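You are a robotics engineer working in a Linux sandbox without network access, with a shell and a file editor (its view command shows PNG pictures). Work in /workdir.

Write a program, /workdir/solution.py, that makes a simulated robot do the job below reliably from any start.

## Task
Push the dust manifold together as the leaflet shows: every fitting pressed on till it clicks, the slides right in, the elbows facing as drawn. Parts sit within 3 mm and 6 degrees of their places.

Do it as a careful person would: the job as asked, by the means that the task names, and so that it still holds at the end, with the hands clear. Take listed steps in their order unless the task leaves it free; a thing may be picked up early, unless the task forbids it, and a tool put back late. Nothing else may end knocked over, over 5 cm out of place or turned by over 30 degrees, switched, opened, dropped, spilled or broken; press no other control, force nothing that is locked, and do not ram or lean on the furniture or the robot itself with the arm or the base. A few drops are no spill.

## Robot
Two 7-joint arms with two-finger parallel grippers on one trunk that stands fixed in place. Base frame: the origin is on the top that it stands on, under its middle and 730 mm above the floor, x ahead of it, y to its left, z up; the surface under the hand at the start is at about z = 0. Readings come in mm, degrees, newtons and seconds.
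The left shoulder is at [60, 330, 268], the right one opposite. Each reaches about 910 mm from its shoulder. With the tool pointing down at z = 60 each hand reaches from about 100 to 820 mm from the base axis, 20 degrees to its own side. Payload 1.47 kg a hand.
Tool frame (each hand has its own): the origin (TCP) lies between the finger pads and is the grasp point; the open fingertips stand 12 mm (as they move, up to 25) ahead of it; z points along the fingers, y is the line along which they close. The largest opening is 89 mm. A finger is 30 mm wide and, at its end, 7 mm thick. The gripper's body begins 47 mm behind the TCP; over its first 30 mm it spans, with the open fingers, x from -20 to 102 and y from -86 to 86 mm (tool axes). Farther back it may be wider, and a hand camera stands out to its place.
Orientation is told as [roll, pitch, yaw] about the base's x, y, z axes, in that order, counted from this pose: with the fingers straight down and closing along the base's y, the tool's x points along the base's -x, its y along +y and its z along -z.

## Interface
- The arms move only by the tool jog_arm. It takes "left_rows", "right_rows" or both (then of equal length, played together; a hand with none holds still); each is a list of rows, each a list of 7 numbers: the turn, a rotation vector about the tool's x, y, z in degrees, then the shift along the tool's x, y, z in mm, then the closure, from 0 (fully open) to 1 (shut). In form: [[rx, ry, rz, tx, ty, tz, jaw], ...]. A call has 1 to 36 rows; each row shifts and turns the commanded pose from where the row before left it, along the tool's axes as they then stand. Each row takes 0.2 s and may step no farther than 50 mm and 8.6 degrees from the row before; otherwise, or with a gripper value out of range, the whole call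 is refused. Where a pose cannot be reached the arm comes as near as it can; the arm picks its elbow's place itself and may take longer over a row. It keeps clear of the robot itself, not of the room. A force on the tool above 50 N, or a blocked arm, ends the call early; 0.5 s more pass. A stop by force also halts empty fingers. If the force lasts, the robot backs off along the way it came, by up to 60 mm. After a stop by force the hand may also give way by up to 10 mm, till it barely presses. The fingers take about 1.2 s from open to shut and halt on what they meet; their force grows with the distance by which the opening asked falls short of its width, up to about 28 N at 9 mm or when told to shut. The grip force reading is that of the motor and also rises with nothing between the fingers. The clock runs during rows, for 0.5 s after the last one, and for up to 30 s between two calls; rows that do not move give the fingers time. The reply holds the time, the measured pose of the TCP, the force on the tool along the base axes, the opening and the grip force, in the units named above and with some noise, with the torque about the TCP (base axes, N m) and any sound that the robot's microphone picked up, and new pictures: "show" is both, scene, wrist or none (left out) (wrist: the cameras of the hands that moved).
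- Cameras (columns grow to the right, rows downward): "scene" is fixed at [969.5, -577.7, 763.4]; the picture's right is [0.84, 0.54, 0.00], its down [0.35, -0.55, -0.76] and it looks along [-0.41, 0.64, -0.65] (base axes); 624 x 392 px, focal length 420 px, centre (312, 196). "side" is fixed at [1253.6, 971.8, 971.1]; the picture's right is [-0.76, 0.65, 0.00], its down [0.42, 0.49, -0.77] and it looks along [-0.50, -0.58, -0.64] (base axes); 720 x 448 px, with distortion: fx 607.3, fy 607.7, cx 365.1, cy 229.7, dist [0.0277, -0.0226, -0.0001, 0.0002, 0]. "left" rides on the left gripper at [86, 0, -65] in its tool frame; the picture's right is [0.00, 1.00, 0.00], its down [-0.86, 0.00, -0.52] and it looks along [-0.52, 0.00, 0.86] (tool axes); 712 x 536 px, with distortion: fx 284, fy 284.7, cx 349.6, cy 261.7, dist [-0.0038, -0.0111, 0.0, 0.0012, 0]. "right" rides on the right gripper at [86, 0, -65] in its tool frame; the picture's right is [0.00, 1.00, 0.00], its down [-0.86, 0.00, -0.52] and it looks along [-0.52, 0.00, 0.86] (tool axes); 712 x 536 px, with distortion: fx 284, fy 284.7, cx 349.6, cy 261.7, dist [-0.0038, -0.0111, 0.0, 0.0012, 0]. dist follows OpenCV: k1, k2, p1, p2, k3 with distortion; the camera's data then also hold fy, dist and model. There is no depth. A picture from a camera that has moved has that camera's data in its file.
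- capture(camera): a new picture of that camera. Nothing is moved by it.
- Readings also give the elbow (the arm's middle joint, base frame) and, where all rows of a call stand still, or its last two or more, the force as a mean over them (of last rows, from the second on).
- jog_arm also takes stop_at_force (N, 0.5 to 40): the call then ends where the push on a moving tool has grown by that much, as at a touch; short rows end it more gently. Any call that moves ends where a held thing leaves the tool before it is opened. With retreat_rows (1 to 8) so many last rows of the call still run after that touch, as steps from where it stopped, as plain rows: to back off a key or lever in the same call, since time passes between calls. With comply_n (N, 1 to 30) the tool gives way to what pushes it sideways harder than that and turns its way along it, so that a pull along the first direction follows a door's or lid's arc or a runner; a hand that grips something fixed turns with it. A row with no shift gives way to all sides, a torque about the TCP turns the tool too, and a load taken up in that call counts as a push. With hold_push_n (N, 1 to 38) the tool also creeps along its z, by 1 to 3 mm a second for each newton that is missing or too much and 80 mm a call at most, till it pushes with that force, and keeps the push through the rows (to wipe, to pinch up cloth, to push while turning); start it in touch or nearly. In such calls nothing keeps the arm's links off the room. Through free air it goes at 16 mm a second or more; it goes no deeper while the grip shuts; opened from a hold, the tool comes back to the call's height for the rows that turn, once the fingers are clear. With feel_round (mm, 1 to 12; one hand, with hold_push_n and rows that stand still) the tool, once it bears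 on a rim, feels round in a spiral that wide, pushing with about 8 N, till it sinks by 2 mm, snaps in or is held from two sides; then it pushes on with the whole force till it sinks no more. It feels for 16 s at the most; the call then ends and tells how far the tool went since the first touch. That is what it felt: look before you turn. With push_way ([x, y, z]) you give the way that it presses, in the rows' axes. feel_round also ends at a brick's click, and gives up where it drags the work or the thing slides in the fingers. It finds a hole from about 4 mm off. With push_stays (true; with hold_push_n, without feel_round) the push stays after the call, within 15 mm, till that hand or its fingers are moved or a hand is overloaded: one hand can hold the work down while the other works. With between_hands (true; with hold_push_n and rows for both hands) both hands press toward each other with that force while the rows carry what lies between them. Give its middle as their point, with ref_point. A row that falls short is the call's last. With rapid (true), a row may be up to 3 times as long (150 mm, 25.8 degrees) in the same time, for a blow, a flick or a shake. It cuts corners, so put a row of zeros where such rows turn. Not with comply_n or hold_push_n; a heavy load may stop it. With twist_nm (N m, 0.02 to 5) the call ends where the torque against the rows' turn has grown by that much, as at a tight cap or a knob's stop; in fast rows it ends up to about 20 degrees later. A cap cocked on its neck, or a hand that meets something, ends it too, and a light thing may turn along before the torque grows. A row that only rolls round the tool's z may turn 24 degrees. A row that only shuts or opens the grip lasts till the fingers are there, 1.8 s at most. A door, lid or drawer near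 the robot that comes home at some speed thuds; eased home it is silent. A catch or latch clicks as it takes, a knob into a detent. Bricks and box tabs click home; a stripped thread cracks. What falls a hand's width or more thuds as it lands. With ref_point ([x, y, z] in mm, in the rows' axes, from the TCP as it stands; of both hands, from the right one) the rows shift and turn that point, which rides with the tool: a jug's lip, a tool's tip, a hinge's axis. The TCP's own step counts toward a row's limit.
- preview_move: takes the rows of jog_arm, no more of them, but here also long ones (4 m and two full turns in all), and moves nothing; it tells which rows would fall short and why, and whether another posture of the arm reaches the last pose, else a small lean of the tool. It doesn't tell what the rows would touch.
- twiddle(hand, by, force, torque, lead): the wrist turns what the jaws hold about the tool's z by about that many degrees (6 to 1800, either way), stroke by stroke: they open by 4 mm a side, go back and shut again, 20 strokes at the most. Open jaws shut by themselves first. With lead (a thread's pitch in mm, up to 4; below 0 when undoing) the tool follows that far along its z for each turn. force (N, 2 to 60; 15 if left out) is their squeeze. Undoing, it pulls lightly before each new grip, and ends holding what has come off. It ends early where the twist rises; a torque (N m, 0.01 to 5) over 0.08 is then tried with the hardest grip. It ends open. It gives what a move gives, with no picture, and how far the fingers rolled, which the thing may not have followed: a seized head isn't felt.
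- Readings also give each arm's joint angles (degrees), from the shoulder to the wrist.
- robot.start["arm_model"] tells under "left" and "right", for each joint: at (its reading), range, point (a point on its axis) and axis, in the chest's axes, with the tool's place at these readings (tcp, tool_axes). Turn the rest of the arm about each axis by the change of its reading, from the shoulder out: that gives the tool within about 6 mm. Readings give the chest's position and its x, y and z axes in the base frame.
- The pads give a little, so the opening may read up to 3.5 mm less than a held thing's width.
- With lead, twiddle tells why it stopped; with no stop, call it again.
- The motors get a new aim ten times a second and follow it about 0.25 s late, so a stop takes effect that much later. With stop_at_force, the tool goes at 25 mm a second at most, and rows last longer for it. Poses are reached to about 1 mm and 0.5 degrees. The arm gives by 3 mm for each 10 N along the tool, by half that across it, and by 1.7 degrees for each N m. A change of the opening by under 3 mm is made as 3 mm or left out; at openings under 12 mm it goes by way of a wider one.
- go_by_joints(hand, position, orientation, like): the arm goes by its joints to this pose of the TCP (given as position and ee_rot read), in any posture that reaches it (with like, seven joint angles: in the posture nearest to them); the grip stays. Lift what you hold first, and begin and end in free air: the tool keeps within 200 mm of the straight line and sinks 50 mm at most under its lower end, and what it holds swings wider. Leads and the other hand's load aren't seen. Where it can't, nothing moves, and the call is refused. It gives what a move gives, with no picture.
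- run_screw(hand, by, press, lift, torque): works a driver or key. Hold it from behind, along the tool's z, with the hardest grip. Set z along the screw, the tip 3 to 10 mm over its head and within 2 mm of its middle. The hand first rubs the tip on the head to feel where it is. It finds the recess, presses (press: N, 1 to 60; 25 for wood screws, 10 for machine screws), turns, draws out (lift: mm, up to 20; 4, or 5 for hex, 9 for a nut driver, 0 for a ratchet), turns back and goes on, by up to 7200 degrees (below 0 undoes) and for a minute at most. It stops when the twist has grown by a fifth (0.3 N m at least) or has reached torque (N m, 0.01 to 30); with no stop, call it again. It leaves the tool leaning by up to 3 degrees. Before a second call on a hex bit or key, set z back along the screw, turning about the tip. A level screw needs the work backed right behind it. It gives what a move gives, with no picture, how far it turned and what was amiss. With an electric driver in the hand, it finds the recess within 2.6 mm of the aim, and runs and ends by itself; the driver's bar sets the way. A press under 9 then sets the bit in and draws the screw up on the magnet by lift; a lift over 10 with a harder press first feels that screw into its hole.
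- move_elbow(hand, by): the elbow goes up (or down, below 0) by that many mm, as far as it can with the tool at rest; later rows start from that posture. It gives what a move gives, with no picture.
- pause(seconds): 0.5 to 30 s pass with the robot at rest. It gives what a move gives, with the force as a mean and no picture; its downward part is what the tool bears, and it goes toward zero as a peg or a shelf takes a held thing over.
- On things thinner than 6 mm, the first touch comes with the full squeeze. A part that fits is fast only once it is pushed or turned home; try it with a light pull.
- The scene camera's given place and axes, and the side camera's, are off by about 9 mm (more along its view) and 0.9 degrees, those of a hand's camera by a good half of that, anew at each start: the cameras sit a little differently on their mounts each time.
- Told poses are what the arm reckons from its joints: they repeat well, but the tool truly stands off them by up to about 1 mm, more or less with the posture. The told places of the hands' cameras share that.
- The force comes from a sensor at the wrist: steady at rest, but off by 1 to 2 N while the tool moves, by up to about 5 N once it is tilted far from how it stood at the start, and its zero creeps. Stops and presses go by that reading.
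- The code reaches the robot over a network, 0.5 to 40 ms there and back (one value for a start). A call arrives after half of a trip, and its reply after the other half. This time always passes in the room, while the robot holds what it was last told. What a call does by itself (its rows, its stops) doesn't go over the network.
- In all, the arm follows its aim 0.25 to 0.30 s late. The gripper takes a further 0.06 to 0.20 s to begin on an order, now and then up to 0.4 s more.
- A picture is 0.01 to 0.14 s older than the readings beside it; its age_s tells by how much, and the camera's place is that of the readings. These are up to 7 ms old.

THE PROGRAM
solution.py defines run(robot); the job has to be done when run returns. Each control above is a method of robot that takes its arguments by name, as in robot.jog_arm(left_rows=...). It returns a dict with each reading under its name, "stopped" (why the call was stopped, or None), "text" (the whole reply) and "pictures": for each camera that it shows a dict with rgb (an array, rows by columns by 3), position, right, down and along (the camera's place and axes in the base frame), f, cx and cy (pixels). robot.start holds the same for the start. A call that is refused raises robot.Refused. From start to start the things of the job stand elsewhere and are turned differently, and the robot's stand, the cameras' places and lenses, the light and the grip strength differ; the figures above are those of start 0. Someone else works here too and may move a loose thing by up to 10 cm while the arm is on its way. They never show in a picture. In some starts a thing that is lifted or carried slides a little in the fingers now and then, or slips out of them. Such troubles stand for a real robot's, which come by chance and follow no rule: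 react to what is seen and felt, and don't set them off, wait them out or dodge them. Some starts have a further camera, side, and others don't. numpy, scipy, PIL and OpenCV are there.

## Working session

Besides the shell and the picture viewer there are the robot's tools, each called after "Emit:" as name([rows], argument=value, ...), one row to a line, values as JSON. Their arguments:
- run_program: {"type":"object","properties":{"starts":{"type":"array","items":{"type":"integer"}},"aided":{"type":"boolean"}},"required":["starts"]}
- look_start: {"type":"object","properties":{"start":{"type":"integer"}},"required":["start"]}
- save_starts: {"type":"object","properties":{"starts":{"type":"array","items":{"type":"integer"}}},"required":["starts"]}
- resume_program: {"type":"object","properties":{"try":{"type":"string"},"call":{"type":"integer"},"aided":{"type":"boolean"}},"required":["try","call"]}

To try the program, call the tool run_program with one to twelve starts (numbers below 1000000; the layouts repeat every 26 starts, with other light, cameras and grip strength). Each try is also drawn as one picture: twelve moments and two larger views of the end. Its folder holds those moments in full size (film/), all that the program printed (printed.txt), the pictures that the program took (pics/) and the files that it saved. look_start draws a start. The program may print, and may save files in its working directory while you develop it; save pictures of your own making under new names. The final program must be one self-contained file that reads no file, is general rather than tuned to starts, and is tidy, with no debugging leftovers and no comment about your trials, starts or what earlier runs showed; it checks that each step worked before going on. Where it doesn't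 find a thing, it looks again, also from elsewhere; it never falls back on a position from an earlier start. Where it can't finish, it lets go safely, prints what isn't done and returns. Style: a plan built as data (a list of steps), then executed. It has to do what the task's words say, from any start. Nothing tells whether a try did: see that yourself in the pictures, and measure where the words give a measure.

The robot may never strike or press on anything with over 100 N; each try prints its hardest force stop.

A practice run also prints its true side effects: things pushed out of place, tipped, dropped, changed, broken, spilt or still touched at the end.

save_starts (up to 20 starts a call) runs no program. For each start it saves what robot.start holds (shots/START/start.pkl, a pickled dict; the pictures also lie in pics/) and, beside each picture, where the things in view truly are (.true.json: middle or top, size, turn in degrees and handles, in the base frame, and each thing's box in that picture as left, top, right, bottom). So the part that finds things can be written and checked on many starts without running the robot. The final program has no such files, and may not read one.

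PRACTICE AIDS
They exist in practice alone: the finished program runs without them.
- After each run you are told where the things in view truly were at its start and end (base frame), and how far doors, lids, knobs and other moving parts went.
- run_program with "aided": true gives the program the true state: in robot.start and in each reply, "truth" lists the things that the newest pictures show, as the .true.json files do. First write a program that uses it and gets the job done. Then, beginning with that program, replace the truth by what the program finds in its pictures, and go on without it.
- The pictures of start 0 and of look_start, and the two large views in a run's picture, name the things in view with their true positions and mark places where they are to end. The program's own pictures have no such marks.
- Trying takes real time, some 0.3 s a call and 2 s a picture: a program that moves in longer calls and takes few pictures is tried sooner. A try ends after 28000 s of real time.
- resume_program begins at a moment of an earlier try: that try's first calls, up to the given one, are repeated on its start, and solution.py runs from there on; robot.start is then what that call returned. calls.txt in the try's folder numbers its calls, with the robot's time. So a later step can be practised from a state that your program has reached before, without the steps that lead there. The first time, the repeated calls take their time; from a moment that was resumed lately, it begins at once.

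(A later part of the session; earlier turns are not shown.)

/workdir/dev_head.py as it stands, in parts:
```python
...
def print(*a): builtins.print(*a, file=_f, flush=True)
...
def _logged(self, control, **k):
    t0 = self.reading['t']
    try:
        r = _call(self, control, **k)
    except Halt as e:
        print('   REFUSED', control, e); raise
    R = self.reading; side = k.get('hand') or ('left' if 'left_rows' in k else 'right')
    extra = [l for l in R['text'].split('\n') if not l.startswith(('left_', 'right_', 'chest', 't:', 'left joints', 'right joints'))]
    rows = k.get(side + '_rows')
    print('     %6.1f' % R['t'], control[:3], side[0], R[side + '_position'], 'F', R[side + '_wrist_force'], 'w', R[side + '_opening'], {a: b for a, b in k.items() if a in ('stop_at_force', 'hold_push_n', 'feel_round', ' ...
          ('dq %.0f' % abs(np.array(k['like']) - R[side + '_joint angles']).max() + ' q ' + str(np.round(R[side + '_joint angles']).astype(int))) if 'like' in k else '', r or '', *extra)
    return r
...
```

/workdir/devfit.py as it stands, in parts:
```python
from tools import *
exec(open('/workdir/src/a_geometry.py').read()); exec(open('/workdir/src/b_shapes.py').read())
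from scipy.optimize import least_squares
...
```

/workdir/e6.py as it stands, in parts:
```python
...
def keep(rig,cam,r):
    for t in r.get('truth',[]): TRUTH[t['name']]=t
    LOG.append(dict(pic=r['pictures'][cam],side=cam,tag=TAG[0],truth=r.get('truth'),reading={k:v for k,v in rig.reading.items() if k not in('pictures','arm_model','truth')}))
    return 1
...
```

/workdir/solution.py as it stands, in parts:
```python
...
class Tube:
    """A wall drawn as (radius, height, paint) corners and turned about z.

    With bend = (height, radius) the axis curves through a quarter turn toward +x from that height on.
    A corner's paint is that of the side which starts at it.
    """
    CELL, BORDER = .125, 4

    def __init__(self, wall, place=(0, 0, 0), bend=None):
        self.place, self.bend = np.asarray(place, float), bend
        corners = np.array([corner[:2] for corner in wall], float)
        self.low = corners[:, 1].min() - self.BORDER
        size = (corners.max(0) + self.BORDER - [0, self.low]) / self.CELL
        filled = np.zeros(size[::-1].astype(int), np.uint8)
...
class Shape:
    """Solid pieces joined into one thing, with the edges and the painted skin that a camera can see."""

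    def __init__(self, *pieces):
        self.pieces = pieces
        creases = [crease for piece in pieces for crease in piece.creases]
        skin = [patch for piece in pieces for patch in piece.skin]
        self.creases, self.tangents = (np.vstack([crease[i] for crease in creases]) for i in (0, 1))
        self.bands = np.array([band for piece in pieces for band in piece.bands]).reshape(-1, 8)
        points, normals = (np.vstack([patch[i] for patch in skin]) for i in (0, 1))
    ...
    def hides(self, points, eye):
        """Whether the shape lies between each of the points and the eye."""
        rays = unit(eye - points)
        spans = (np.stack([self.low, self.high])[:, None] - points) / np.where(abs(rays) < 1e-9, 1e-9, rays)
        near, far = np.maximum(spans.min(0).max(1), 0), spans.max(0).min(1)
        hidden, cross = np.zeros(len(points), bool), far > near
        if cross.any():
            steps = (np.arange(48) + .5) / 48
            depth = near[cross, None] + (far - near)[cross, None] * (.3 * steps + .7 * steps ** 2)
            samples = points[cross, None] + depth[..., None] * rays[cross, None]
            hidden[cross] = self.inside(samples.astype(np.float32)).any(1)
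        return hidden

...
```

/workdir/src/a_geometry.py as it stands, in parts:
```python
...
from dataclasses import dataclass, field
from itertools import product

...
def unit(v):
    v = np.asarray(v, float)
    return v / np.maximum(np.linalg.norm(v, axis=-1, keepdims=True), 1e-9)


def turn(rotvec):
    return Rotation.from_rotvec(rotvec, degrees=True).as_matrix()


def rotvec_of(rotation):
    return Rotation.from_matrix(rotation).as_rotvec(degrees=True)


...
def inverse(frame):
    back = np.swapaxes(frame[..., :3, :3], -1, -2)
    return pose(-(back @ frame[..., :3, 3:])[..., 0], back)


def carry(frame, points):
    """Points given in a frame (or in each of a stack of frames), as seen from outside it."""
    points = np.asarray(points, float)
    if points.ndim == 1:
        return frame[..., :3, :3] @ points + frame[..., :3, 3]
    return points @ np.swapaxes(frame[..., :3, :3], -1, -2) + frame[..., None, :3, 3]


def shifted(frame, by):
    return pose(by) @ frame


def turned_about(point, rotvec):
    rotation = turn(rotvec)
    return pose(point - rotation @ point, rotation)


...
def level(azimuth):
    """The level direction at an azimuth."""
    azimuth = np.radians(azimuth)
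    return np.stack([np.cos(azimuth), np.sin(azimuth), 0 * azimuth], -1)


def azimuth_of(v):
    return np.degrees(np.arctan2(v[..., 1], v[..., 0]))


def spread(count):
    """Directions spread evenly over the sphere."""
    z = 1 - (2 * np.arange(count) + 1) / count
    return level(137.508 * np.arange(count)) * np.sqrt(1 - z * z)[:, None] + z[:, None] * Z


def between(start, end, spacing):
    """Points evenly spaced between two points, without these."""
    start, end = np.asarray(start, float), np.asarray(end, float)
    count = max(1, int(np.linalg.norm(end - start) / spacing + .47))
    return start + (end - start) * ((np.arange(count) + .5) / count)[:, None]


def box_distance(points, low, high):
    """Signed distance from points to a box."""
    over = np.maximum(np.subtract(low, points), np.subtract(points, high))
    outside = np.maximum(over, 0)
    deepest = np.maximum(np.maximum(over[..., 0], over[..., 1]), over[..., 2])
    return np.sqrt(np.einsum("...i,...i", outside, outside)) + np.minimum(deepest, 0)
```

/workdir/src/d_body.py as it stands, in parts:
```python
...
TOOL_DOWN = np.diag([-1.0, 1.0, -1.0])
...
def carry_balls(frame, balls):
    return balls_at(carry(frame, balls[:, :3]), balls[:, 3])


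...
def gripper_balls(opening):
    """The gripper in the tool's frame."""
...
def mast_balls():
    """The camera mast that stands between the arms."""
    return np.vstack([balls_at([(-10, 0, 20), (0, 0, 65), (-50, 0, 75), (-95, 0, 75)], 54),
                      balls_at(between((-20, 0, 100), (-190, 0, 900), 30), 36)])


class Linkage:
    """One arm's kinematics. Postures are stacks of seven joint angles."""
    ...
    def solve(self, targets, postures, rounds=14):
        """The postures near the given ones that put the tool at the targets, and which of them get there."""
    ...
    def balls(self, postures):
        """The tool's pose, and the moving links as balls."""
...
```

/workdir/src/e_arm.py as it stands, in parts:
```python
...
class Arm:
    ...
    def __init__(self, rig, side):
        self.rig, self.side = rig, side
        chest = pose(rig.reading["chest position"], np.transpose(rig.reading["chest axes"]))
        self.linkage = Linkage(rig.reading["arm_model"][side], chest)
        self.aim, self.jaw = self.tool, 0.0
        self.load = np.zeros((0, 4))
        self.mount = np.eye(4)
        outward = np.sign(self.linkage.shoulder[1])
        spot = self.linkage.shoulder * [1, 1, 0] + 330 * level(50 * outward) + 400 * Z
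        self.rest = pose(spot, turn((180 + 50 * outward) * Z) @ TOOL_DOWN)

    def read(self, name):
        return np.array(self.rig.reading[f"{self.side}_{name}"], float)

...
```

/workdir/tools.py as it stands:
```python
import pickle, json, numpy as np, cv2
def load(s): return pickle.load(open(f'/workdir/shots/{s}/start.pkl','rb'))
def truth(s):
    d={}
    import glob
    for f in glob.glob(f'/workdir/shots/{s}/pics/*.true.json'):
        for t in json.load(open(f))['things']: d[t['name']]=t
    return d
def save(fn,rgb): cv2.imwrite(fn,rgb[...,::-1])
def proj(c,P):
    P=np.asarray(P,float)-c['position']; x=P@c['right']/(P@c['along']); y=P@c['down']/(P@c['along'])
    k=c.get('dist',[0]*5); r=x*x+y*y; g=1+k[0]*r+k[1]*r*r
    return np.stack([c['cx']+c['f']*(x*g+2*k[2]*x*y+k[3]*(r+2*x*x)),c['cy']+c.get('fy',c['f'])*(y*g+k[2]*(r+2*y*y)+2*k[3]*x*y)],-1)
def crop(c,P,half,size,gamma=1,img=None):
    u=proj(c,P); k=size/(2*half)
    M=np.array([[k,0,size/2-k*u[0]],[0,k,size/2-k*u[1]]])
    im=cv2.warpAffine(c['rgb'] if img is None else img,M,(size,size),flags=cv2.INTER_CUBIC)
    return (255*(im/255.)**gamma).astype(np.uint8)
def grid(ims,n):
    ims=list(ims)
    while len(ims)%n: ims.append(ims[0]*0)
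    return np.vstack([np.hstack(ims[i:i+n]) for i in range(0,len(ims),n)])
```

View /workdir/v/a.png

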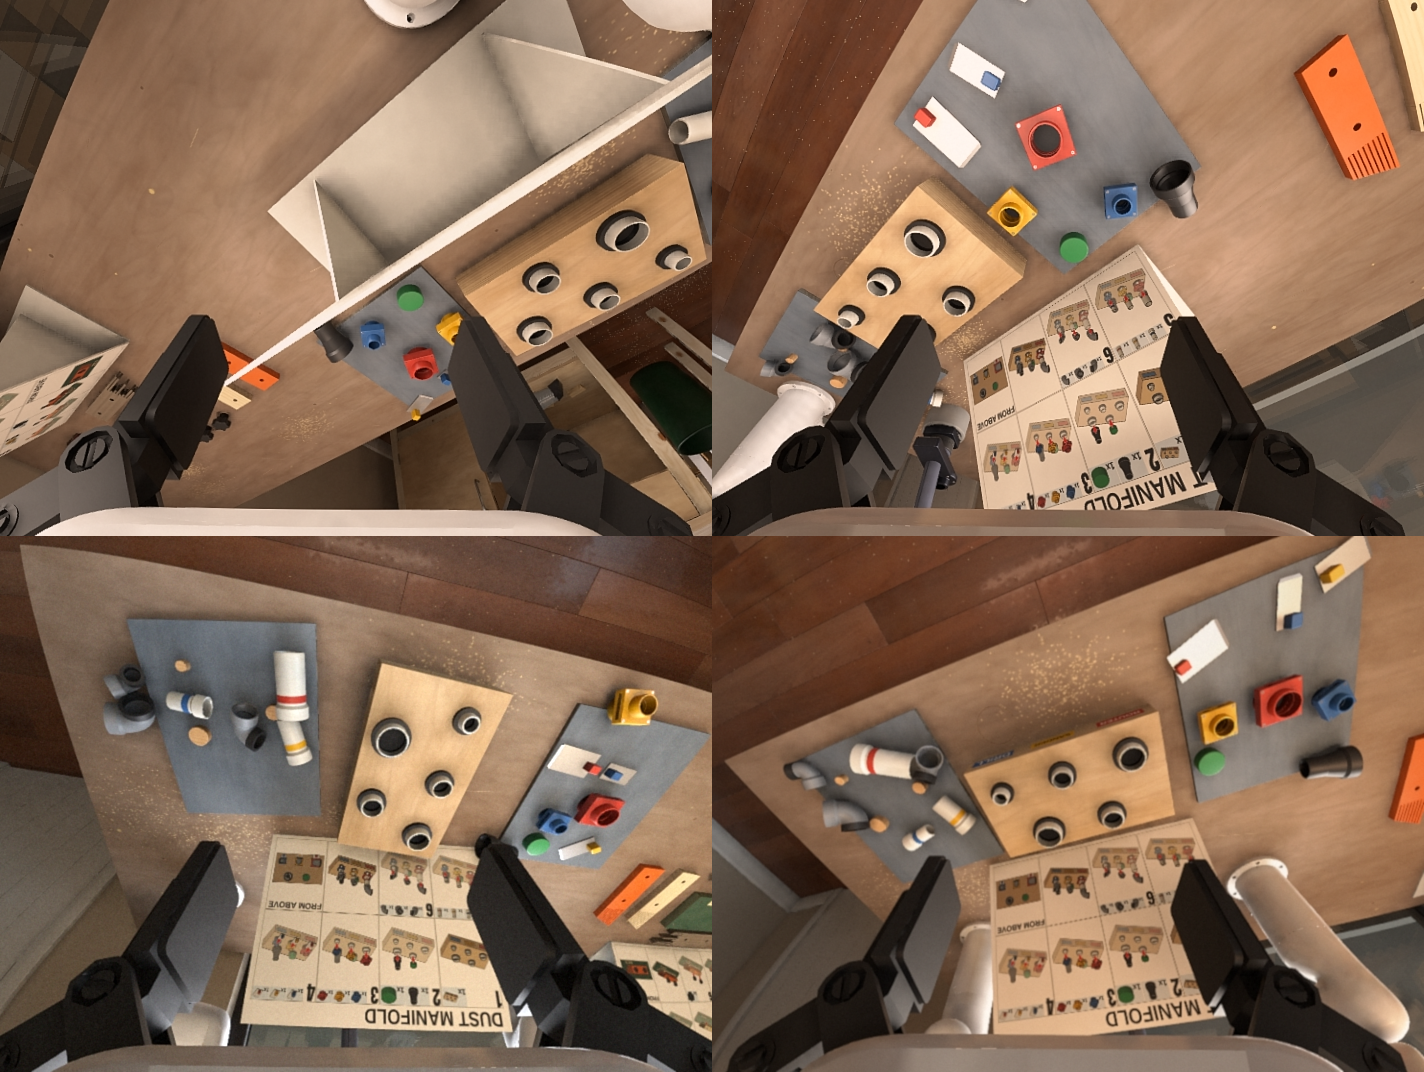

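```bash
cd /workdir; python - <<'EOF'
from tools import *
import os
D=[]
for s in sorted(map(int,os.listdir('shots'))):
    for cam,c in load(s)['pictures'].items(): D.append((cam,c['rgb'].shape,c.get('model'),round(c['f']),*np.round(c.get('dist',[0]*5),3)))
for cam in('left','right','scene','side'):
    d=[x for x in D if x[0]==cam]; print(cam,{x[1:3] for x in d},np.array([x[3:] for x in d]).min(0),np.array([x[3:] for x in d]).max(0))
EOF
cat > src/b_shapes.py <<'EOF'


# ---------------------------------------------------------------- shapes

SPACING = 3.0

# A paint is a range each of ln(red / green), ln(green / blue) and the mean ln of the three.
PAINTS = {
    "red": ((.66, 9), (-.2, .5), (2.6, 9)),
    "yellow": ((.08, .7), (.72, 9), (3.3, 9)),
    "blue": ((-9, -.22), (-9, -.2), (3.0, 9)),
    "green": ((-9, -.22), (.15, 9), (3.0, 9)),
    "white": ((-.13, .17), (-.12, .2), (4.85, 9)),
    "grey": ((-.2, .14), (-.2, .13), (3.2, 5.1)),
    "dark": ((-.3, .25), (-.3, .25), (0, 4.15)),
    "wood": ((.12, .38), (.2, .55), (4.8, 9)),
    "paper": ((.01, .19), (.07, .27), (4.6, 9)),
}


class Tube:
    """A wall drawn as (radius, height, paint) corners and turned about z.

    With bend = (height, radius) the axis curves through a quarter turn toward +x from that height on.
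    A corner's paint is that of the side which starts at it; a side without paint lies hidden.
    """
    CELL, BORDER = .125, 4

    def __init__(self, wall, place=(0, 0, 0), bend=None):
        self.frame, self.bend = pose(place), bend
        corners = np.array([corner[:2] for corner in wall], float)
        self.foot = corners[:, 1].min() - self.BORDER
        size = (corners.max(0) + self.BORDER - [0, self.foot]) / self.CELL
        filled = np.zeros(size[::-1].astype(int), np.uint8)
        cv2.fillPoly(filled, [np.round((corners - [0, self.foot]) / self.CELL).astype(np.int32)], 1)
        self.solid = cv2.distanceTransform(filled, cv2.DIST_L2, 5) * self.CELL > .3
        self.creases, self.skin, self.bands = [], [], []
        for (*corner, paint), after, before in zip(wall, np.roll(corners, -1, 0), wall[-1:] + wall[:-1]):
            if corner[0] > 0 and (paint or before[2]):
                points, out, axis = self.ring(*corner)
                self.creases.append((points, np.cross(axis, out)))
            wider, higher = unit(after - corner)
            for radius, height in between(corner, after, SPACING) if paint else []:
                points, out, axis = self.ring(radius, height)
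                self.skin.append((points, higher * out - wider * axis, paint))
                if higher > .5:
                    self.bands.append([*self.axis_at(height)[0] + place, *axis, radius, -wider / higher])
        points = np.vstack([patch[0] for patch in self.skin + self.creases])
        self.low, self.high = points.min(0), points.max(0)

    def axis_at(self, height):
        if self.bend is None or height <= self.bend[0]:
            return height * Z, Z
        start, radius = self.bend
        angle = min((height - start) / radius, np.pi / 2)
        axis = np.sin(angle) * X + np.cos(angle) * Z
        centre = radius * (1 - np.cos(angle)) * X + (start + radius * np.sin(angle)) * Z
        return centre + (height - start - radius * angle) * axis, axis

    def ring(self, radius, height):
        centre, axis = self.axis_at(height)
        count = max(3, int(2 * np.pi * radius / SPACING))
        flat = level((np.arange(count) + height % 1) * 360 / count)
        out = flat[:, :1] * np.cross(Y, axis) + flat[:, 1:2] * Y
        return centre + radius * out, out, axis

    def inside(self, points):
        x, y, z = np.moveaxis(points, -1, 0)
        if self.bend is not None:
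            start, radius = self.bend
            x, z = x - radius, z - start
            angle = np.clip(np.arctan2(z + x, z - x) + np.pi / 4, 0, np.pi / 2)
            cos, sin = np.cos(angle), np.sin(angle)
            x, z = x * cos - z * sin + radius, x * sin + z * cos + start + radius * angle
        rows, columns = self.solid.shape
        row = np.clip((z - self.foot) / self.CELL + .5, 0, rows - 1).astype(np.int32)
        return self.solid[row, np.minimum(np.sqrt(x * x + y * y) / self.CELL + .5, columns - 1).astype(np.int32)]


class Block:
    """A box, perhaps with a bore along z. Lines, where given, are seen on it in place of its twelve edges."""

    def __init__(self, low, high, paint, bore=0.0, lines=None, frame=np.eye(4), spacing=SPACING):
        self.low, self.high, self.bore, self.frame = np.array(low, float), np.array(high, float), bore, frame
        self.creases, self.skin, self.bands = [], [], []
        corners = list(product(*zip(low, high)))
        if lines is None:
            lines = [(a, b) for a, b in combinations(corners, 2) if np.count_nonzero(np.subtract(a, b)) == 1]
        for start, end in [join for line in lines for join in zip(line, line[1:])]:
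            points = between(start, end, spacing)
            self.creases.append((points, np.tile(unit(np.subtract(end, start)), (len(points), 1))))
        paints = [paint] * 3 if isinstance(paint, str) else paint
        for axis, (end, sign) in product(range(3), ((self.low, -1), (self.high, 1))):
            grid = [[end[i]] if i == axis else between([low[i]], [high[i]], spacing)[:, 0] for i in range(3)]
            points = np.array(list(product(*grid)))
            points = points[np.hypot(points[:, 0], points[:, 1]) >= bore]
            self.skin.append((points, np.tile(sign * np.eye(3)[axis], (len(points), 1)), paints[axis]))

    def inside(self, points):
        hit = points[..., 0] ** 2 + points[..., 1] ** 2 > (self.bore + .3) ** 2 if self.bore else True
        for i in range(3):
            hit = hit & (points[..., i] > self.low[i] + .3) & (points[..., i] < self.high[i] - .3)
        return hit


class Shape:
    """Solid pieces joined into one thing, with the edges and the painted skin that a camera can see."""
    SIGHTS = spread(150)
    SKETCH_EDGES, SKETCH_SKIN = 48, 20

    def __init__(self, *pieces):
        self.pieces = [(piece, inverse(piece.frame)) for piece in pieces]

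        def gathered(name):
            pairs = [(carry(piece.frame, patch[0]), patch[1] @ piece.frame[:3, :3].T)
                     for piece in pieces for patch in getattr(piece, name)]
            return [np.vstack(column) for column in zip(*pairs)]

        self.creases, self.tangents = gathered("creases")
        self.bands = np.array([band for piece in pieces for band in piece.bands]).reshape(-1, 8)
        points, normals = gathered("skin")
        paints = np.concatenate([np.full(len(patch[0]), list(PAINTS).index(patch[2]) if patch[2] in PAINTS else -1)
                                 for piece in pieces for patch in piece.skin])
        bare = ~np.any([piece.inside(carry(local, points + .9 * normals)) for piece, local in self.pieces], 0)
        self.points, self.normals, self.paints = points[bare], normals[bare], paints[bare]
        self.cloud = np.vstack([self.points, self.creases])
        self.low, self.high = self.cloud.min(0), self.cloud.max(0)
        self.middle = (self.low + self.high) / 2
        self.radius = np.linalg.norm(self.cloud - self.middle, axis=1).max()
        self.hull = self.cloud[np.unique((spread(300) @ self.cloud.T).argmax(1))]
        self.sketches = {}

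    def hides(self, points, eye):
        """Whether the shape lies between each of the points and the eye."""
        hidden = np.zeros(len(points), bool)
        for piece, local in self.pieces:
            starts = carry(local, points)
            rays = unit(carry(local, eye) - starts) + 1e-9
            to_low, to_high = (piece.low + .3 - starts) / rays, (piece.high - .3 - starts) / rays
            near, far = np.maximum(np.minimum(to_low, to_high).max(1), 0), np.maximum(to_low, to_high).min(1)
            cross = (far > near) & ~hidden
            if cross.any():
                depths = near[cross, None] + (far - near)[cross, None] * np.linspace(.1, 1, 36) ** 1.5 - .1
                hidden[cross] = piece.inside((starts[cross, None] + depths[..., None] * rays[cross, None]).astype("f")).any(1)
        return hidden

    def edges(self, eye, count):
        """Points and tangents of the creases and outlines that the eye sees, out of about so many in all."""
        centre, axis, radius, slope = np.split(self.bands, [3, 6, 7], axis=1)
        height = np.sum((eye - centre) * axis, axis=1, keepdims=True)
        toward = eye - centre - height * axis
        cos = (radius - slope * height) / np.maximum(np.linalg.norm(toward, axis=1, keepdims=True), 1e-6)
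        cos = np.where(abs(cos) < .97, cos, np.nan)
        ahead, aside = cos * unit(toward), np.sqrt(1 - cos ** 2) * np.cross(axis, unit(toward))
        outs = ahead + aside, ahead - aside
        points = np.vstack([self.creases] + [centre + radius * out for out in outs])
        tangents = np.vstack([self.tangents] + [unit(axis - slope * out) for out in outs])
        chosen = np.flatnonzero(abs(np.sum(unit(eye - points) * tangents, axis=1)) < .96)
        chosen = evenly(chosen, min(count, len(chosen)))
        chosen = chosen[~self.hides(points[chosen], eye)]
        return points[chosen], tangents[chosen]

    def skin(self, eye, count):
        """Points and paints of the skin that the eye sees, out of so many spread evenly over what faces it."""
        facing = np.sum(unit(eye - self.points) * self.normals, axis=1)
        area = np.cumsum(np.where((facing > .3) & (self.paints >= 0), facing, 1e-9))
        chosen = np.searchsorted(area, area[-1] * (np.arange(count) + .5) / count)
        chosen = chosen[~self.hides(self.points[chosen] + .3 * self.normals[chosen], eye) & (self.paints[chosen] >= 0)]
        return self.points[chosen], self.paints[chosen]

    def sketch(self, directions):
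        """For each direction, a fixed number of edge points and tangents, and of skin points and paints."""
        sights, which = np.unique((directions @ self.SIGHTS.T).argmax(1), return_inverse=True)
        for sight in set(sights) - set(self.sketches):
            eye = self.middle + self.SIGHTS[sight] * (300 + 2 * self.radius)
            edges, skin = self.edges(eye, 4 * self.SKETCH_EDGES), self.skin(eye, 3 * self.SKETCH_SKIN)
            if not len(edges[0]) or not len(skin[0]):
                edges, skin = (self.creases, self.tangents), (self.points, np.maximum(self.paints, 0))
            self.sketches[sight] = [evenly(a, self.SKETCH_EDGES) for a in edges] + [evenly(a, self.SKETCH_SKIN) for a in skin]
        return [np.stack(column)[which] for column in zip(*(self.sketches[sight] for sight in sights))]
EOF
python - <<'EOF'
s=open('/workdir/src/a_geometry.py').read()
s=s.replace('from itertools import product','from functools import cached_property\nfrom itertools import combinations, product')
a=s.index('def box_distance')
s=s[:a]+'''def evenly(rows, count):
    """So many rows taken evenly from an array."""
    return rows[((np.arange(count) + .5) * len(rows) / max(count, 1)).astype(int)]
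'''
open('/workdir/src/a_geometry.py','w').write(s)
EOF
cat > src/f_vision.py <<'EOF'


# ---------------------------------------------------------------- pictures

class View:
    """A picture, the camera that took it and how much of it the robot covered."""
    BORDER, HEADINGS = 80, 8

    def __init__(self, picture, camera, robot_balls):
        self.picture, self.camera, self.robot_balls = picture, camera, robot_balls
        axes = np.transpose([picture["right"], picture["down"], picture["along"]])
        self.told = pose(picture["position"], Rotation.from_matrix(axes).as_matrix())
        self.focal = np.array([picture["f"], picture.get("fy", picture["f"])], float)
        self.centre = np.array([picture["cx"], picture["cy"]], float)
        self.size = np.array(picture["rgb"].shape[1::-1])
        self.lens = [float(k) for k in picture.get("dist", np.zeros(5))]
        self.image = cv2.GaussianBlur(np.sqrt(picture["rgb"].astype(np.float32) / 255), (0, 0), .7)
        self.covered_for, self.covered, self.cue_maps = None, None, {}

    @property
    def pose(self):
        return self.told @ self.camera.mount

    @property
    def eye(self):
        return self.pose[:3, 3]

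    def local(self, points):
        return carry(inverse(self.pose), points)

    def pixels(self, local):
        """Where points in the camera's frame appear; those behind it land far outside the picture."""
        depth = np.maximum(local[..., 2], 1e-3)
        x, y = np.clip(local[..., 0] / depth, -50, 50), np.clip(local[..., 1] / depth, -50, 50)
        k1, k2, p1, p2, k3 = self.lens
        square = np.minimum(x * x + y * y, 1.3 * float(np.sum((self.size / 2 / self.focal) ** 2)))
        grown = 1 + square * (k1 + square * (k2 + square * k3)) + 2 * np.clip(p1 * y + p2 * x, -.1, .1)
        return np.stack([x * grown + p2 * square, y * grown + p1 * square], -1) * self.focal + self.centre

    def project(self, points):
        return self.pixels(self.local(points))

    def scale_at(self, point):
        """Pixels to a mm."""
        return self.focal[0] / max(self.local(point)[2], 30)

    @property
    def cover(self):
        """For each pixel, the depth at which the robot blocks it."""
        if self.covered_for is not self.camera.mount:
            self.covered_for, self.covered = self.camera.mount, np.full(self.size[::-1], np.inf, np.float32)
            local, radii = self.local(self.robot_balls[:, :3]), self.robot_balls[:, 3]
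            pixels, depths = self.pixels(local), local[:, 2]
            for i in np.argsort(-depths):
                if depths[i] > 1.5 * radii[i] and abs(pixels[i]).max() < 2000:
                    radius = self.focal[0] * radii[i] * np.linalg.norm(local[i]) / depths[i] ** 2
                    cv2.circle(self.covered, np.round(pixels[i]).astype(int).tolist(), int(radius) + 3, depths[i], -1)
        return self.covered

    def sees(self, points, things=()):
        """Which of the points are in the picture and hidden neither by the robot nor by the things."""
        local, eye = self.local(points), self.eye
        pixels = self.pixels(local)
        seen = np.all((pixels > 4) & (pixels < self.size - 5), axis=1) & (local[:, 2] > 20)
        seen[seen] = self.cover[tuple(pixels[seen, ::-1].astype(int).T)] > local[seen, 2]
        rays = unit(points - eye)
        for thing in things:
            off = thing.middle - eye
            near = seen & (off @ off - (rays @ off) ** 2 < thing.shape.radius ** 2)
            if near.any():
                back = inverse(thing.pose)
                seen[near] = ~thing.shape.hides(carry(back, points[near]), carry(back, eye))
        return seen

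    @cached_property
    def paints(self):
        """For each paint and pixel, from 0 to 255, how well the two agree."""
        red, green, blue = cv2.split(np.log(cv2.GaussianBlur(self.picture["rgb"], (0, 0), .8).astype(np.float32) + 8))
        measures = (red - green, .04), (green - blue, .04), ((red + green + blue) / 3, .2)
        return np.stack([(255 * np.prod([np.clip(.5 + np.minimum(value - low, high - value) / (2 * softness), 0, 1)
                                         for (value, softness), (low, high) in zip(measures, ranges)], 0)).astype(np.uint8)
                         for ranges in PAINTS.values()])

    @cached_property
    def edges(self):
        """For each heading and pixel, from 0 to 255, how clearly an edge runs that way."""
        dx, dy = (cv2.Sobel(self.image, cv2.CV_32F, *order, scale=1 / 8) for order in ((1, 0), (0, 1)))
        xx, yy, xy = (cv2.GaussianBlur(cv2.transform(a * b, np.ones((1, 3))), (0, 0), .8)
                      for a, b in ((dx, dx), (dy, dy), (dx, dy)))
        energy = xx + yy
        energy += .016 ** 2 + .3 * cv2.GaussianBlur(energy, (0, 0), 2.5)
        angles = 2 * np.pi * np.arange(self.HEADINGS) / self.HEADINGS
        return np.stack([(255 * np.maximum((yy - xx) * float(np.cos(a)) - 2 * xy * float(np.sin(a)), 0) / energy).astype(np.uint8)
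                         for a in angles])

    def cues(self, slack):
        """Half-size maps of the evidence for each heading of edge within so many pixels, and for each paint."""
        if slack not in self.cue_maps:
            disc = cv2.getStructuringElement(cv2.MORPH_ELLIPSE, (2 * slack + 1, 2 * slack + 1))
            edges = np.stack([cv2.GaussianBlur(cv2.dilate(edge, disc)[::2, ::2].astype(np.float32), (0, 0), .3 * slack)
                              for edge in self.edges])
            edges -= cv2.GaussianBlur(edges.mean(0), (0, 0), 1.5 * slack)
            maps = np.vstack([edges / 2, self.paints[:, ::2, ::2] * np.float32(.4) - 60]) * np.isinf(self.cover[::2, ::2])
            self.cue_maps[slack] = np.pad(maps.astype(np.int8), [(0, 0)] + 2 * [(self.BORDER, self.BORDER)])
        return self.cue_maps[slack]

    def nearest_edges(self, pixels, normals, width):
        """How far along each normal the likeliest edge lies, and how far it can be trusted."""
        offsets = np.arange(-np.ceil(2.5 * width + 1), np.ceil(2.5 * width + 1) + .1, .5)
        lines = (pixels[:, None] + offsets[:, None] * normals[:, None]).astype(np.float32)
        along = normals[:, None, ::-1].astype(np.float32) * np.float32([1.2, -1.2])
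        left, right = (cv2.remap(self.image, lines + aside, None, cv2.INTER_LINEAR, borderMode=cv2.BORDER_REPLICATE)
                       for aside in (along, -along))
        middle = (left + right) / 2
        slope = np.linalg.norm(middle[:, 2:] - middle[:, :-2], axis=2)
        skew = np.linalg.norm((left - right)[:, 2:-2], axis=2) / 2.4
        before, peak, after, offsets = slope[:, :-2], slope[:, 1:-1], slope[:, 2:], offsets[2:-2]
        trust = (peak >= before) * (peak > after) * peak ** 2 / (peak ** 2 + .018 ** 2 + 6 * skew ** 2)
        trust = trust * np.exp(-.5 * (offsets / width) ** 2)
        best = np.arange(len(pixels)), trust.argmax(1)
        bend = np.minimum(before[best] - 2 * peak[best] + after[best], -1e-9)
        return offsets[best[1]] + np.clip(.25 * (before[best] - after[best]) / bend, -.5, .5), trust[best]

    def measure(self, thing, others, slack, count):
        """For the thing's visible edge points: where they are, how a shift moves them, the misses and the trust."""
        points, tangents = thing.shape.edges(carry(inverse(thing.pose), self.eye), count)
        points, tangents = carry(thing.pose, points), tangents @ thing.pose[:3, :3].T
        seen = self.sees(points, others)
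        points, tangents = points[seen], tangents[seen]
        if not len(points):
            return points, points, np.zeros(0), np.zeros(0)
        pixels, *nudged = self.project(points + np.vstack([np.zeros(3), np.eye(3)])[:, None] * .01)
        rates = np.stack(nudged - pixels, 1) / .01
        normals = unit(np.einsum("ni,nij->nj", tangents, rates))[:, ::-1] * [1, -1]
        width = float(np.clip(slack * self.scale_at(points.mean(0)), .9, 14))
        misses, trust = self.nearest_edges(pixels, normals, width)
        return points, np.einsum("nij,nj->ni", rates, normals) / width, misses / width, trust


def twist(about, change):
    """A small shift and a turn about a point."""
    return shifted(turned_about(about, change[3:]), change[:3])


def refine(things, views, slacks, others=(), count=400, calibrate=False, stiffness=None):
    """Moves the things, and with calibrate the cameras on their mounts, until their edges meet those in the views."""
    cameras = list({view.camera: 0 for view in views}) if calibrate else []
    block = {owner: slice(6 * i, 6 * i + 6) for i, owner in enumerate(things + cameras)}
    damping = np.zeros((6 * len(block), 6 * len(block)))
    for thing in things:
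        damping[block[thing], block[thing]] = np.diag(thing.stiffness) if stiffness is None else stiffness
    for camera in cameras:
        damping[block[camera], block[camera]] = np.diag([.05] * 3 + [3] * 3)
    for slack in slacks:
        rates, misses, trusts = [], [], []
        for thing, view in product(things, views):
            points, pulls, miss, trust = view.measure(thing, [t for t in others if t is not thing], slack, count)
            rate = np.zeros((len(points), len(damping)))
            rate[:, block[thing]] = np.hstack([pulls, np.radians(np.cross(points - thing.middle, pulls))])
            if calibrate:
                axes = view.pose[:3, :3]
                rate[:, block[view.camera]] = -np.hstack([pulls @ axes, np.radians(np.cross(points - view.eye, pulls)) @ axes])
            rates.append(rate), misses.append(miss), trusts.append(trust)
        rates, misses, trusts = np.vstack(rates), np.concatenate(misses), np.concatenate(trusts)
        change = np.zeros(len(damping))
        for _ in range(5):
            weighted = rates.T * trusts / (1 + (misses - rates @ change) ** 2 / .6) ** 2
            change = np.linalg.solve(weighted @ rates + damping, weighted @ misses)
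        for thing in things:
            thing.pose = twist(thing.middle, change[block[thing]]) @ thing.pose
        for camera in cameras:
            camera.mount = camera.mount @ twist(np.zeros(3), change[block[camera]])


def support(thing, views, others=(), slack=.5):
    """From 0 to 1, how well the views bear out a thing's edges and paint; what cannot be seen earns little."""
    others = [other for other in others if other is not thing]
    edges, paints = [np.full(25, .25)], [np.full(5, .5)]
    for view in views:
        edges.append(view.measure(thing, others, slack, 300)[3])
        points, paint = thing.shape.skin(carry(inverse(thing.pose), view.eye), 80)
        points = carry(thing.pose, points)
        seen = view.sees(points, others)
        columns, rows = np.round(view.project(points[seen])).astype(int).T
        paints.append(view.paints[paint[seen], rows, columns] / 255)
    return np.concatenate(edges).mean() * np.sqrt(np.concatenate(paints).mean())


def scan(shape, poses, shifts, views, slack):
    """Shifts each pose to where the shape's sketch suits the views best; gives the poses and their scores."""
    scores = np.zeros((len(poses), len(shifts)), np.float32)
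    for view in views:
        maps = view.cues(int(np.clip(round(slack * view.scale_at(carry(poses, shape.middle).mean(0))), 1, 8)))
        height, width = maps.shape[1:]
        for start in range(0, len(poses), 250):
            frames = inverse(view.pose) @ poses[start:start + 250]
            edges, tangents, skin, paints = shape.sketch(unit(inverse(frames)[:, :3, 3] - shape.middle))
            pixels = view.pixels(carry(frames, np.hstack([edges, skin])))
            ahead = view.pixels(carry(frames, edges + tangents)) - pixels[:, :edges.shape[1]]
            headings = np.round(azimuth_of(ahead) * view.HEADINGS / 180).astype(int) % view.HEADINGS
            spots = np.clip(pixels / 2 + view.BORDER + .5, view.BORDER / 2, np.subtract((width, height), view.BORDER / 2 + 1))
            spots = spots.astype(int) @ (1, width) + np.hstack([headings, paints + view.HEADINGS]) * height * width
            middles = carry(frames, shape.middle)[:, None]
            moves = (view.pixels(middles + shifts @ view.pose[:3, :3]) - view.pixels(middles)) / 2
            moves = np.round(np.clip(moves, -view.BORDER / 2, view.BORDER / 2)).astype(int) @ (1, width)
            cells = spots.astype(np.int32)[..., None] + moves.astype(np.int32)[:, None]
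            scores[start:start + 250] += maps.ravel().take(cells).sum(1, dtype=np.int16)
    return shifted(poses, shifts[scores.argmax(1)]), scores.max(1) / (shape.SKETCH_EDGES + shape.SKETCH_SKIN) / len(views)


def distinct(shape, poses, scores, count, apart):
    """The best poses that differ from each other by so many mm."""
    corners = carry(poses, shape.middle + .6 * (shape.high - shape.low) * np.vstack([np.eye(3), -np.eye(3)]))
    scores, chosen = scores.copy(), []
    while len(chosen) < count and np.isfinite(scores.max()):
        chosen.append(scores.argmax())
        scores[np.linalg.norm(corners - corners[chosen[-1]], axis=2).mean(1) < apart] = -np.inf
    return chosen
EOF
cat > dev.py <<'EOF'
from tools import *
import time, glob, os
for _f in sorted(glob.glob('/workdir/src/*.py')): exec(compile(open(_f).read(),_f,'exec'))
np.set_printoptions(precision=2,suppress=True,linewidth=200)
class Cam:
    def __init__(s): s.mount=np.eye(4)
def links_of(S): return {h:Linkage(S['arm_model'][h],pose(S['chest position'],np.transpose(S['chest axes']))) for h in('left','right')}
def robot_balls(K,r):
    out=[mast_balls()]
    for h,k in K.items():
        T,B=k.balls(np.array(r[h+'_joint angles'])); T=pose(r[h+'_position'],Rotation.from_euler('xyz',r[h+'_ee_rot'],True).as_matrix()@TOOL_DOWN)
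        out+=[k.column,B,carry_balls(T,gripper_balls(np.clip(r[h+'_opening'],0,89)))]
    return np.vstack(out)
def overlay(things,v,at=None,half=None,size=500,gamma=.8,others=(),r=1):
    if at is None: c0=v.size/2; k=size/v.size[0]; sz=(size,int(size*.753))
    else: c0=v.project(at); k=size/(2*half*v.scale_at(at)); sz=(size,size)
    o=np.array(sz)/2
    im=cv2.warpAffine(v.picture['rgb'],np.array([[k,0,o[0]-k*c0[0]],[0,k,o[1]-k*c0[1]]]),sz,flags=cv2.INTER_CUBIC)
    im=(255*(im/255.)**gamma).astype(np.uint8)
    for t in things:
        if t.pose is None: continue
        P=carry(t.pose,t.shape.edges(carry(inverse(t.pose),v.eye),3000)[0]); P=P[v.sees(P,[x for x in others if x is not t])]
        for u in (v.project(P)-c0)*k+o: cv2.circle(im,tuple(np.round(u).astype(int).tolist()),r,(0,255,0),-1)
    return im
EOF
cat > src/c_things.py <<'EOF'


# ---------------------------------------------------------------- the things on the bench

FREE, LEVEL = (.05, .05, .05, .02, .02, .02), (.05, .05, 1e9, 1e9, 1e9, .05)
PORTS = {"red": (-100, -42, 20), "yellow": (5, -42, 16), "blue": (105, -42, 12.5),
         "cap": (-50, 52, 18), "adaptor": (60, 52, 22.5)}
DECK, FLANGE, STUB = 55, 63, 14


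@dataclass(eq=False)
class Thing:
    name: str
    shape: Shape
    pose: np.ndarray = None
    stiffness: tuple = LEVEL

    @property
    def middle(self):
        return carry(self.pose, self.shape.middle)


def frame_line(half_x, half_y, z):
    return [(-half_x, -half_y, z), (half_x, -half_y, z), (half_x, half_y, z), (-half_x, half_y, z), (-half_x, -half_y, z)]


def chamber_shape():
    box = Block((-150, -90, 0), (150, 90, DECK), ("any", "any", "wood"), lines=[frame_line(150, 90, DECK)])
    ports = [Tube([(0, DECK, None), (r + 6, DECK, "dark"), (r + 6, FLANGE, "dark"), (r, FLANGE, "white"),
                   (r, FLANGE + STUB, "white"), (r - 2.7, FLANGE + STUB, "any"), (r - 2.7, FLANGE, None), (0, FLANGE, None)],
                  (x, y, 0)) for x, y, r in PORTS.values()]
    return Shape(box, *ports)
EOF
cat > t3.py <<'EOF'
from dev import *
def loadrun(fn):
    d=pickle.load(open(fn,'rb')); S,L=d[:2]; K=links_of(S); cams={}
    return S,L,[View(l['pic'],cams.setdefault(l['side'],Cam()),robot_balls(K,l['reading'])) for l in L]
if __name__=='__main__':
  S,L,V=loadrun('runs/011_start9/log.pkl'); t=time.time()
  ch=Thing('c',chamber_shape(),pose([409,51,0],turn(48*Z))); print(time.time()-t); t=time.time()
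  refine([ch],V,(10,8,6,4,3,2,1,.5,.5),calibrate=True,count=800); print(time.time()-t,ch.pose[:3,3],rotvec_of(ch.pose[:3,:3]),[round(support(ch,[v]),2) for v in V])
  for c in {v.camera for v in V}: print(c.mount[:3,3],rotvec_of(c.mount[:3,:3]))
  ims=[overlay([ch],v,size=640) for v in (V[2],V[6],V[8])]
  t=time.time(); m=V[2].cues(3); print(time.time()-t)
  ims+=[cv2.resize(np.dstack([x]*3),(640,481)) for x in (np.uint8(np.isinf(V[2].cover)*255),V[2].edges.max(0),V[2].paints[5])]
  save('v/a.png',grid(ims,3))
EOF
python t3.py
```

```text
left {((536, 712, 3), 'radial')} [ 2.84e+02 -4.00e-03 -1.10e-02  0.00e+00  1.00e-03  0.00e+00] [ 2.84e+02 -4.00e-03 -1.10e-02  0.00e+00  1.00e-03  0.00e+00]
right {((536, 712, 3), 'radial')} [ 2.84e+02 -4.00e-03 -1.10e-02  0.00e+00  1.00e-03  0.00e+00] [ 2.84e+02 -4.00e-03 -1.10e-02  0.00e+00  1.00e-03  0.00e+00]
scene {((392, 624, 3), None)} [356   0   0   0   0   0] [538   0   0   0   0   0]
side {((448, 720, 3), 'radial')} [ 4.11e+02  2.80e-02 -2.30e-02 -0.00e+00  0.00e+00  0.00e+00] [ 6.07e+02  2.80e-02 -2.30e-02 -0.00e+00  0.00e+00  0.00e+00]
0.03654670715332031
0.6942911148071289 [408.74  50.44   0.  ] [ 0.   -0.   47.96] [np.float64(0.12), np.float64(0.54), np.float64(0.56), np.float64(0.67), np.float64(0.64), np.float64(0.66), np.float64(0.33), np.float64(0.5), np.float64(0.18), np.float64(0.48), np.float64(0.61), np.float64(0.65), np.float64(0.59)]
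[ 8.58 -2.82 11.51] [ 0.3  -0.31 -0.22]
[-0.98  2.93 11.42] [ 0.36  0.02 -0.17]
[ 0.42  3.1  11.29] [ 0.28 -0.31 -0.18]
0.02082514762878418
```

View /workdir/v/a.png

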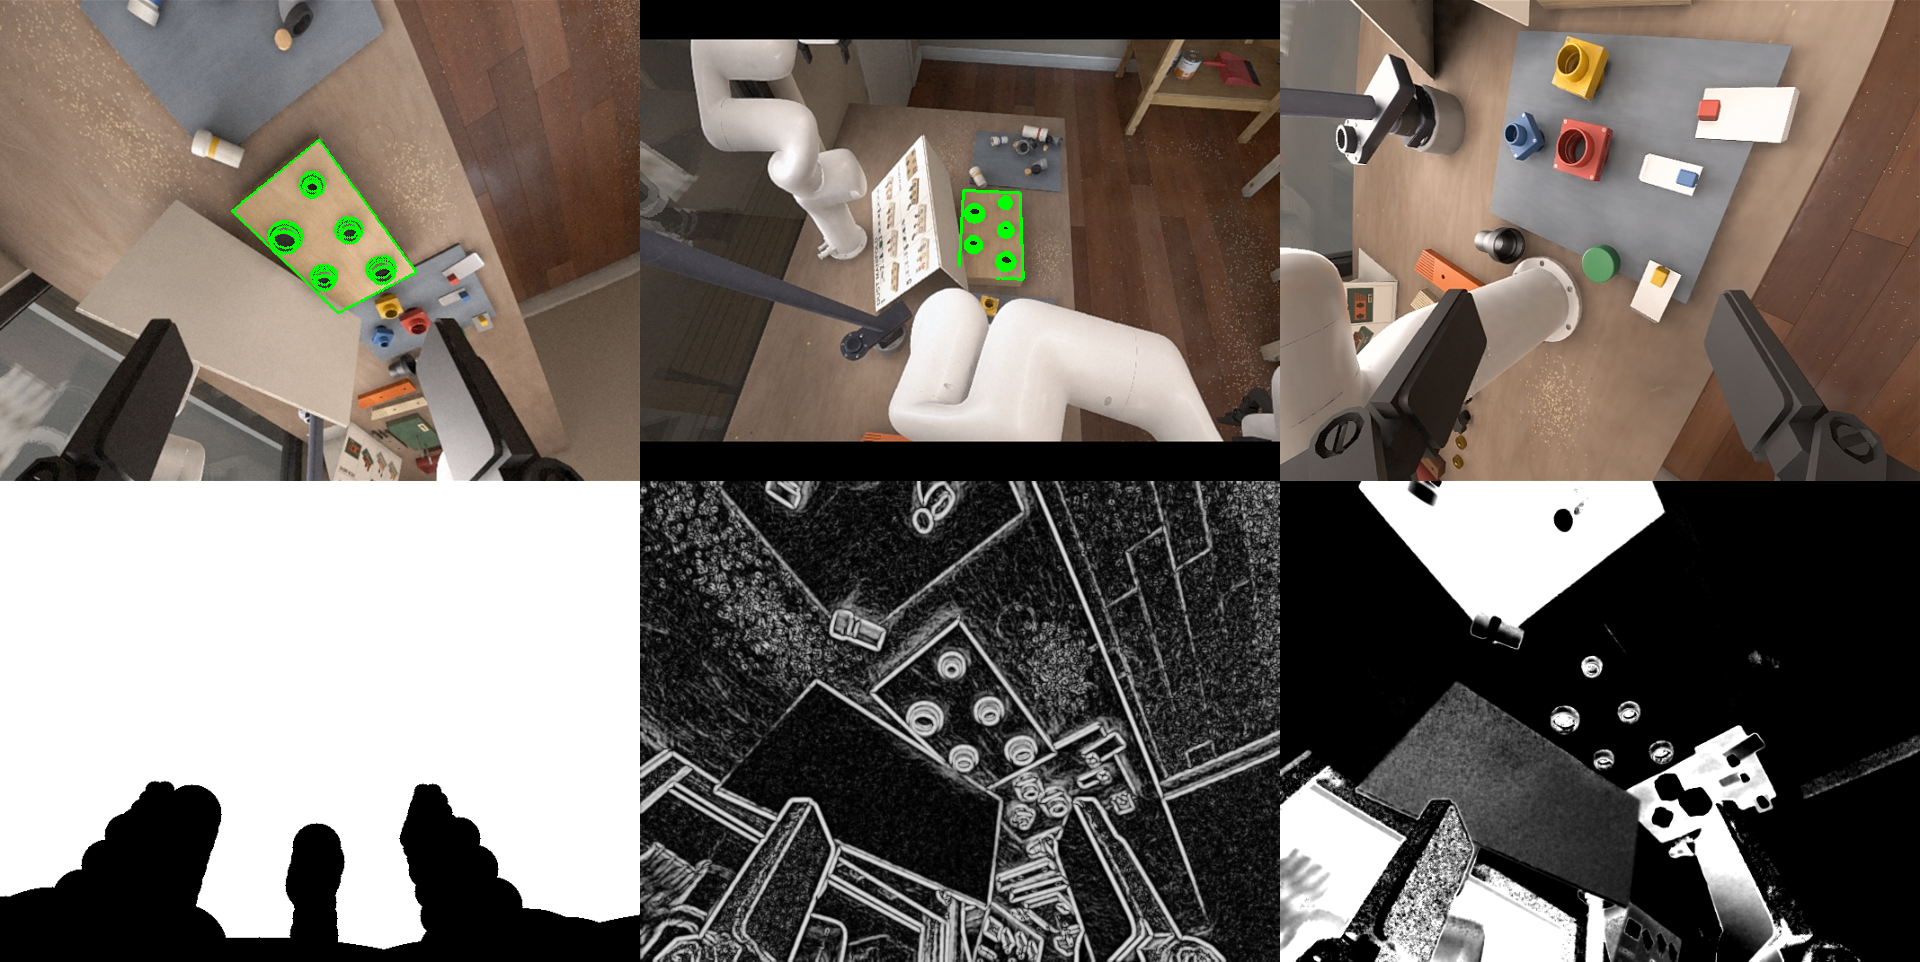

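```bash
cd /workdir; cat > t4.py <<'EOF'
from t3 import *
def tune(make,par,th,V,free,steps=(4,2,1,.5),slack=1.5,others=()):
    def sc(p):
        th.shape=make(**p); return np.concatenate([v.measure(th,others,slack,1500)[3] for v in V]).mean()
    for st in steps:
        th.shape=make(**par); refine([th],V,(4,2,1),others); best=sc(par)
        for k in free:
            for d in (st,-st):
                while True:
                    p={**par,k:par[k]+d*(.3 if k=='lean' else 1)}; s=sc(p)
                    if s>best: best,par=s,p
                    else: break
    th.shape=make(**par); print(round(best,3),{k:round(v,1) for k,v in par.items()},th.pose[:3,3],rotvec_of(th.pose[:3,:3])); return par
def leaflet(lean,L,D,m,r1,r2,w,tb):
    F=pose((0,0,0),turn(-lean*X))
    lines=[[(-210,0,0),(210,0,0),(210,0,L),(-210,0,L),(-210,0,0)]]+[[(-w,0,z),(w,0,z)] for z in (m,r1,r2)]+[[(x,0,m),(x,0,r2)] for x in (-w,-w/2,0,w/2,w)]
    return Shape(Block((-210,0,0),(210,3,L),'paper',lines=lines,frame=F,spacing=6),Block((-210,0,0),(210,D,tb),'paper',lines=[[(-210,0,tb),(-210,D,tb),(210,D,tb),(210,0,tb)]],spacing=6))
if __name__=='__main__':
  out=[]
  for fn,c,l in (('runs/011_start12/log.pkl',(447,-10,-2),(181,-11,96)),('runs/010_start24/log.pkl',(416,-46,132),(270,-294,131))):
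    S,L,V=loadrun(fn)
    ch=Thing('c',chamber_shape(),pose([c[0],c[1],0],turn(c[2]*Z)))
    refine([ch],V,(10,8,6,4,3,2,1,.5,.5),calibrate=True,count=800)
    par=dict(lean=27.5,L=297,D=193,m=8,r1=135,r2=262,w=202,tb=3)
    lf=Thing('l',leaflet(**par),pose([l[0],l[1],0],turn(l[2]*Z))@pose((0,-96.5,0)))
    tune(leaflet,par,lf,V,list(par),slack=3,others=[ch])
    out+=[overlay([lf],V[i],size=712,others=[ch]) for i in ((2,4) if '12' in fn else (7,9))]
  save('v/a.png',grid(out,2))
EOF
python t4.py
```

```text
0.665 {'lean': 28.8, 'L': 305, 'D': 194.5, 'm': 11.5, 'r1': 145, 'r2': 259.0, 'w': 199, 'tb': 2.5} [276.74  -0.13   0.  ] [-0.   -0.   95.75]
0.748 {'lean': 29.9, 'L': 306, 'D': 195, 'm': 8, 'r1': 147, 'r2': 260.5, 'w': 202, 'tb': 1} [ 344.63 -229.81   -0.  ] [ -0.     0.   130.67]
```

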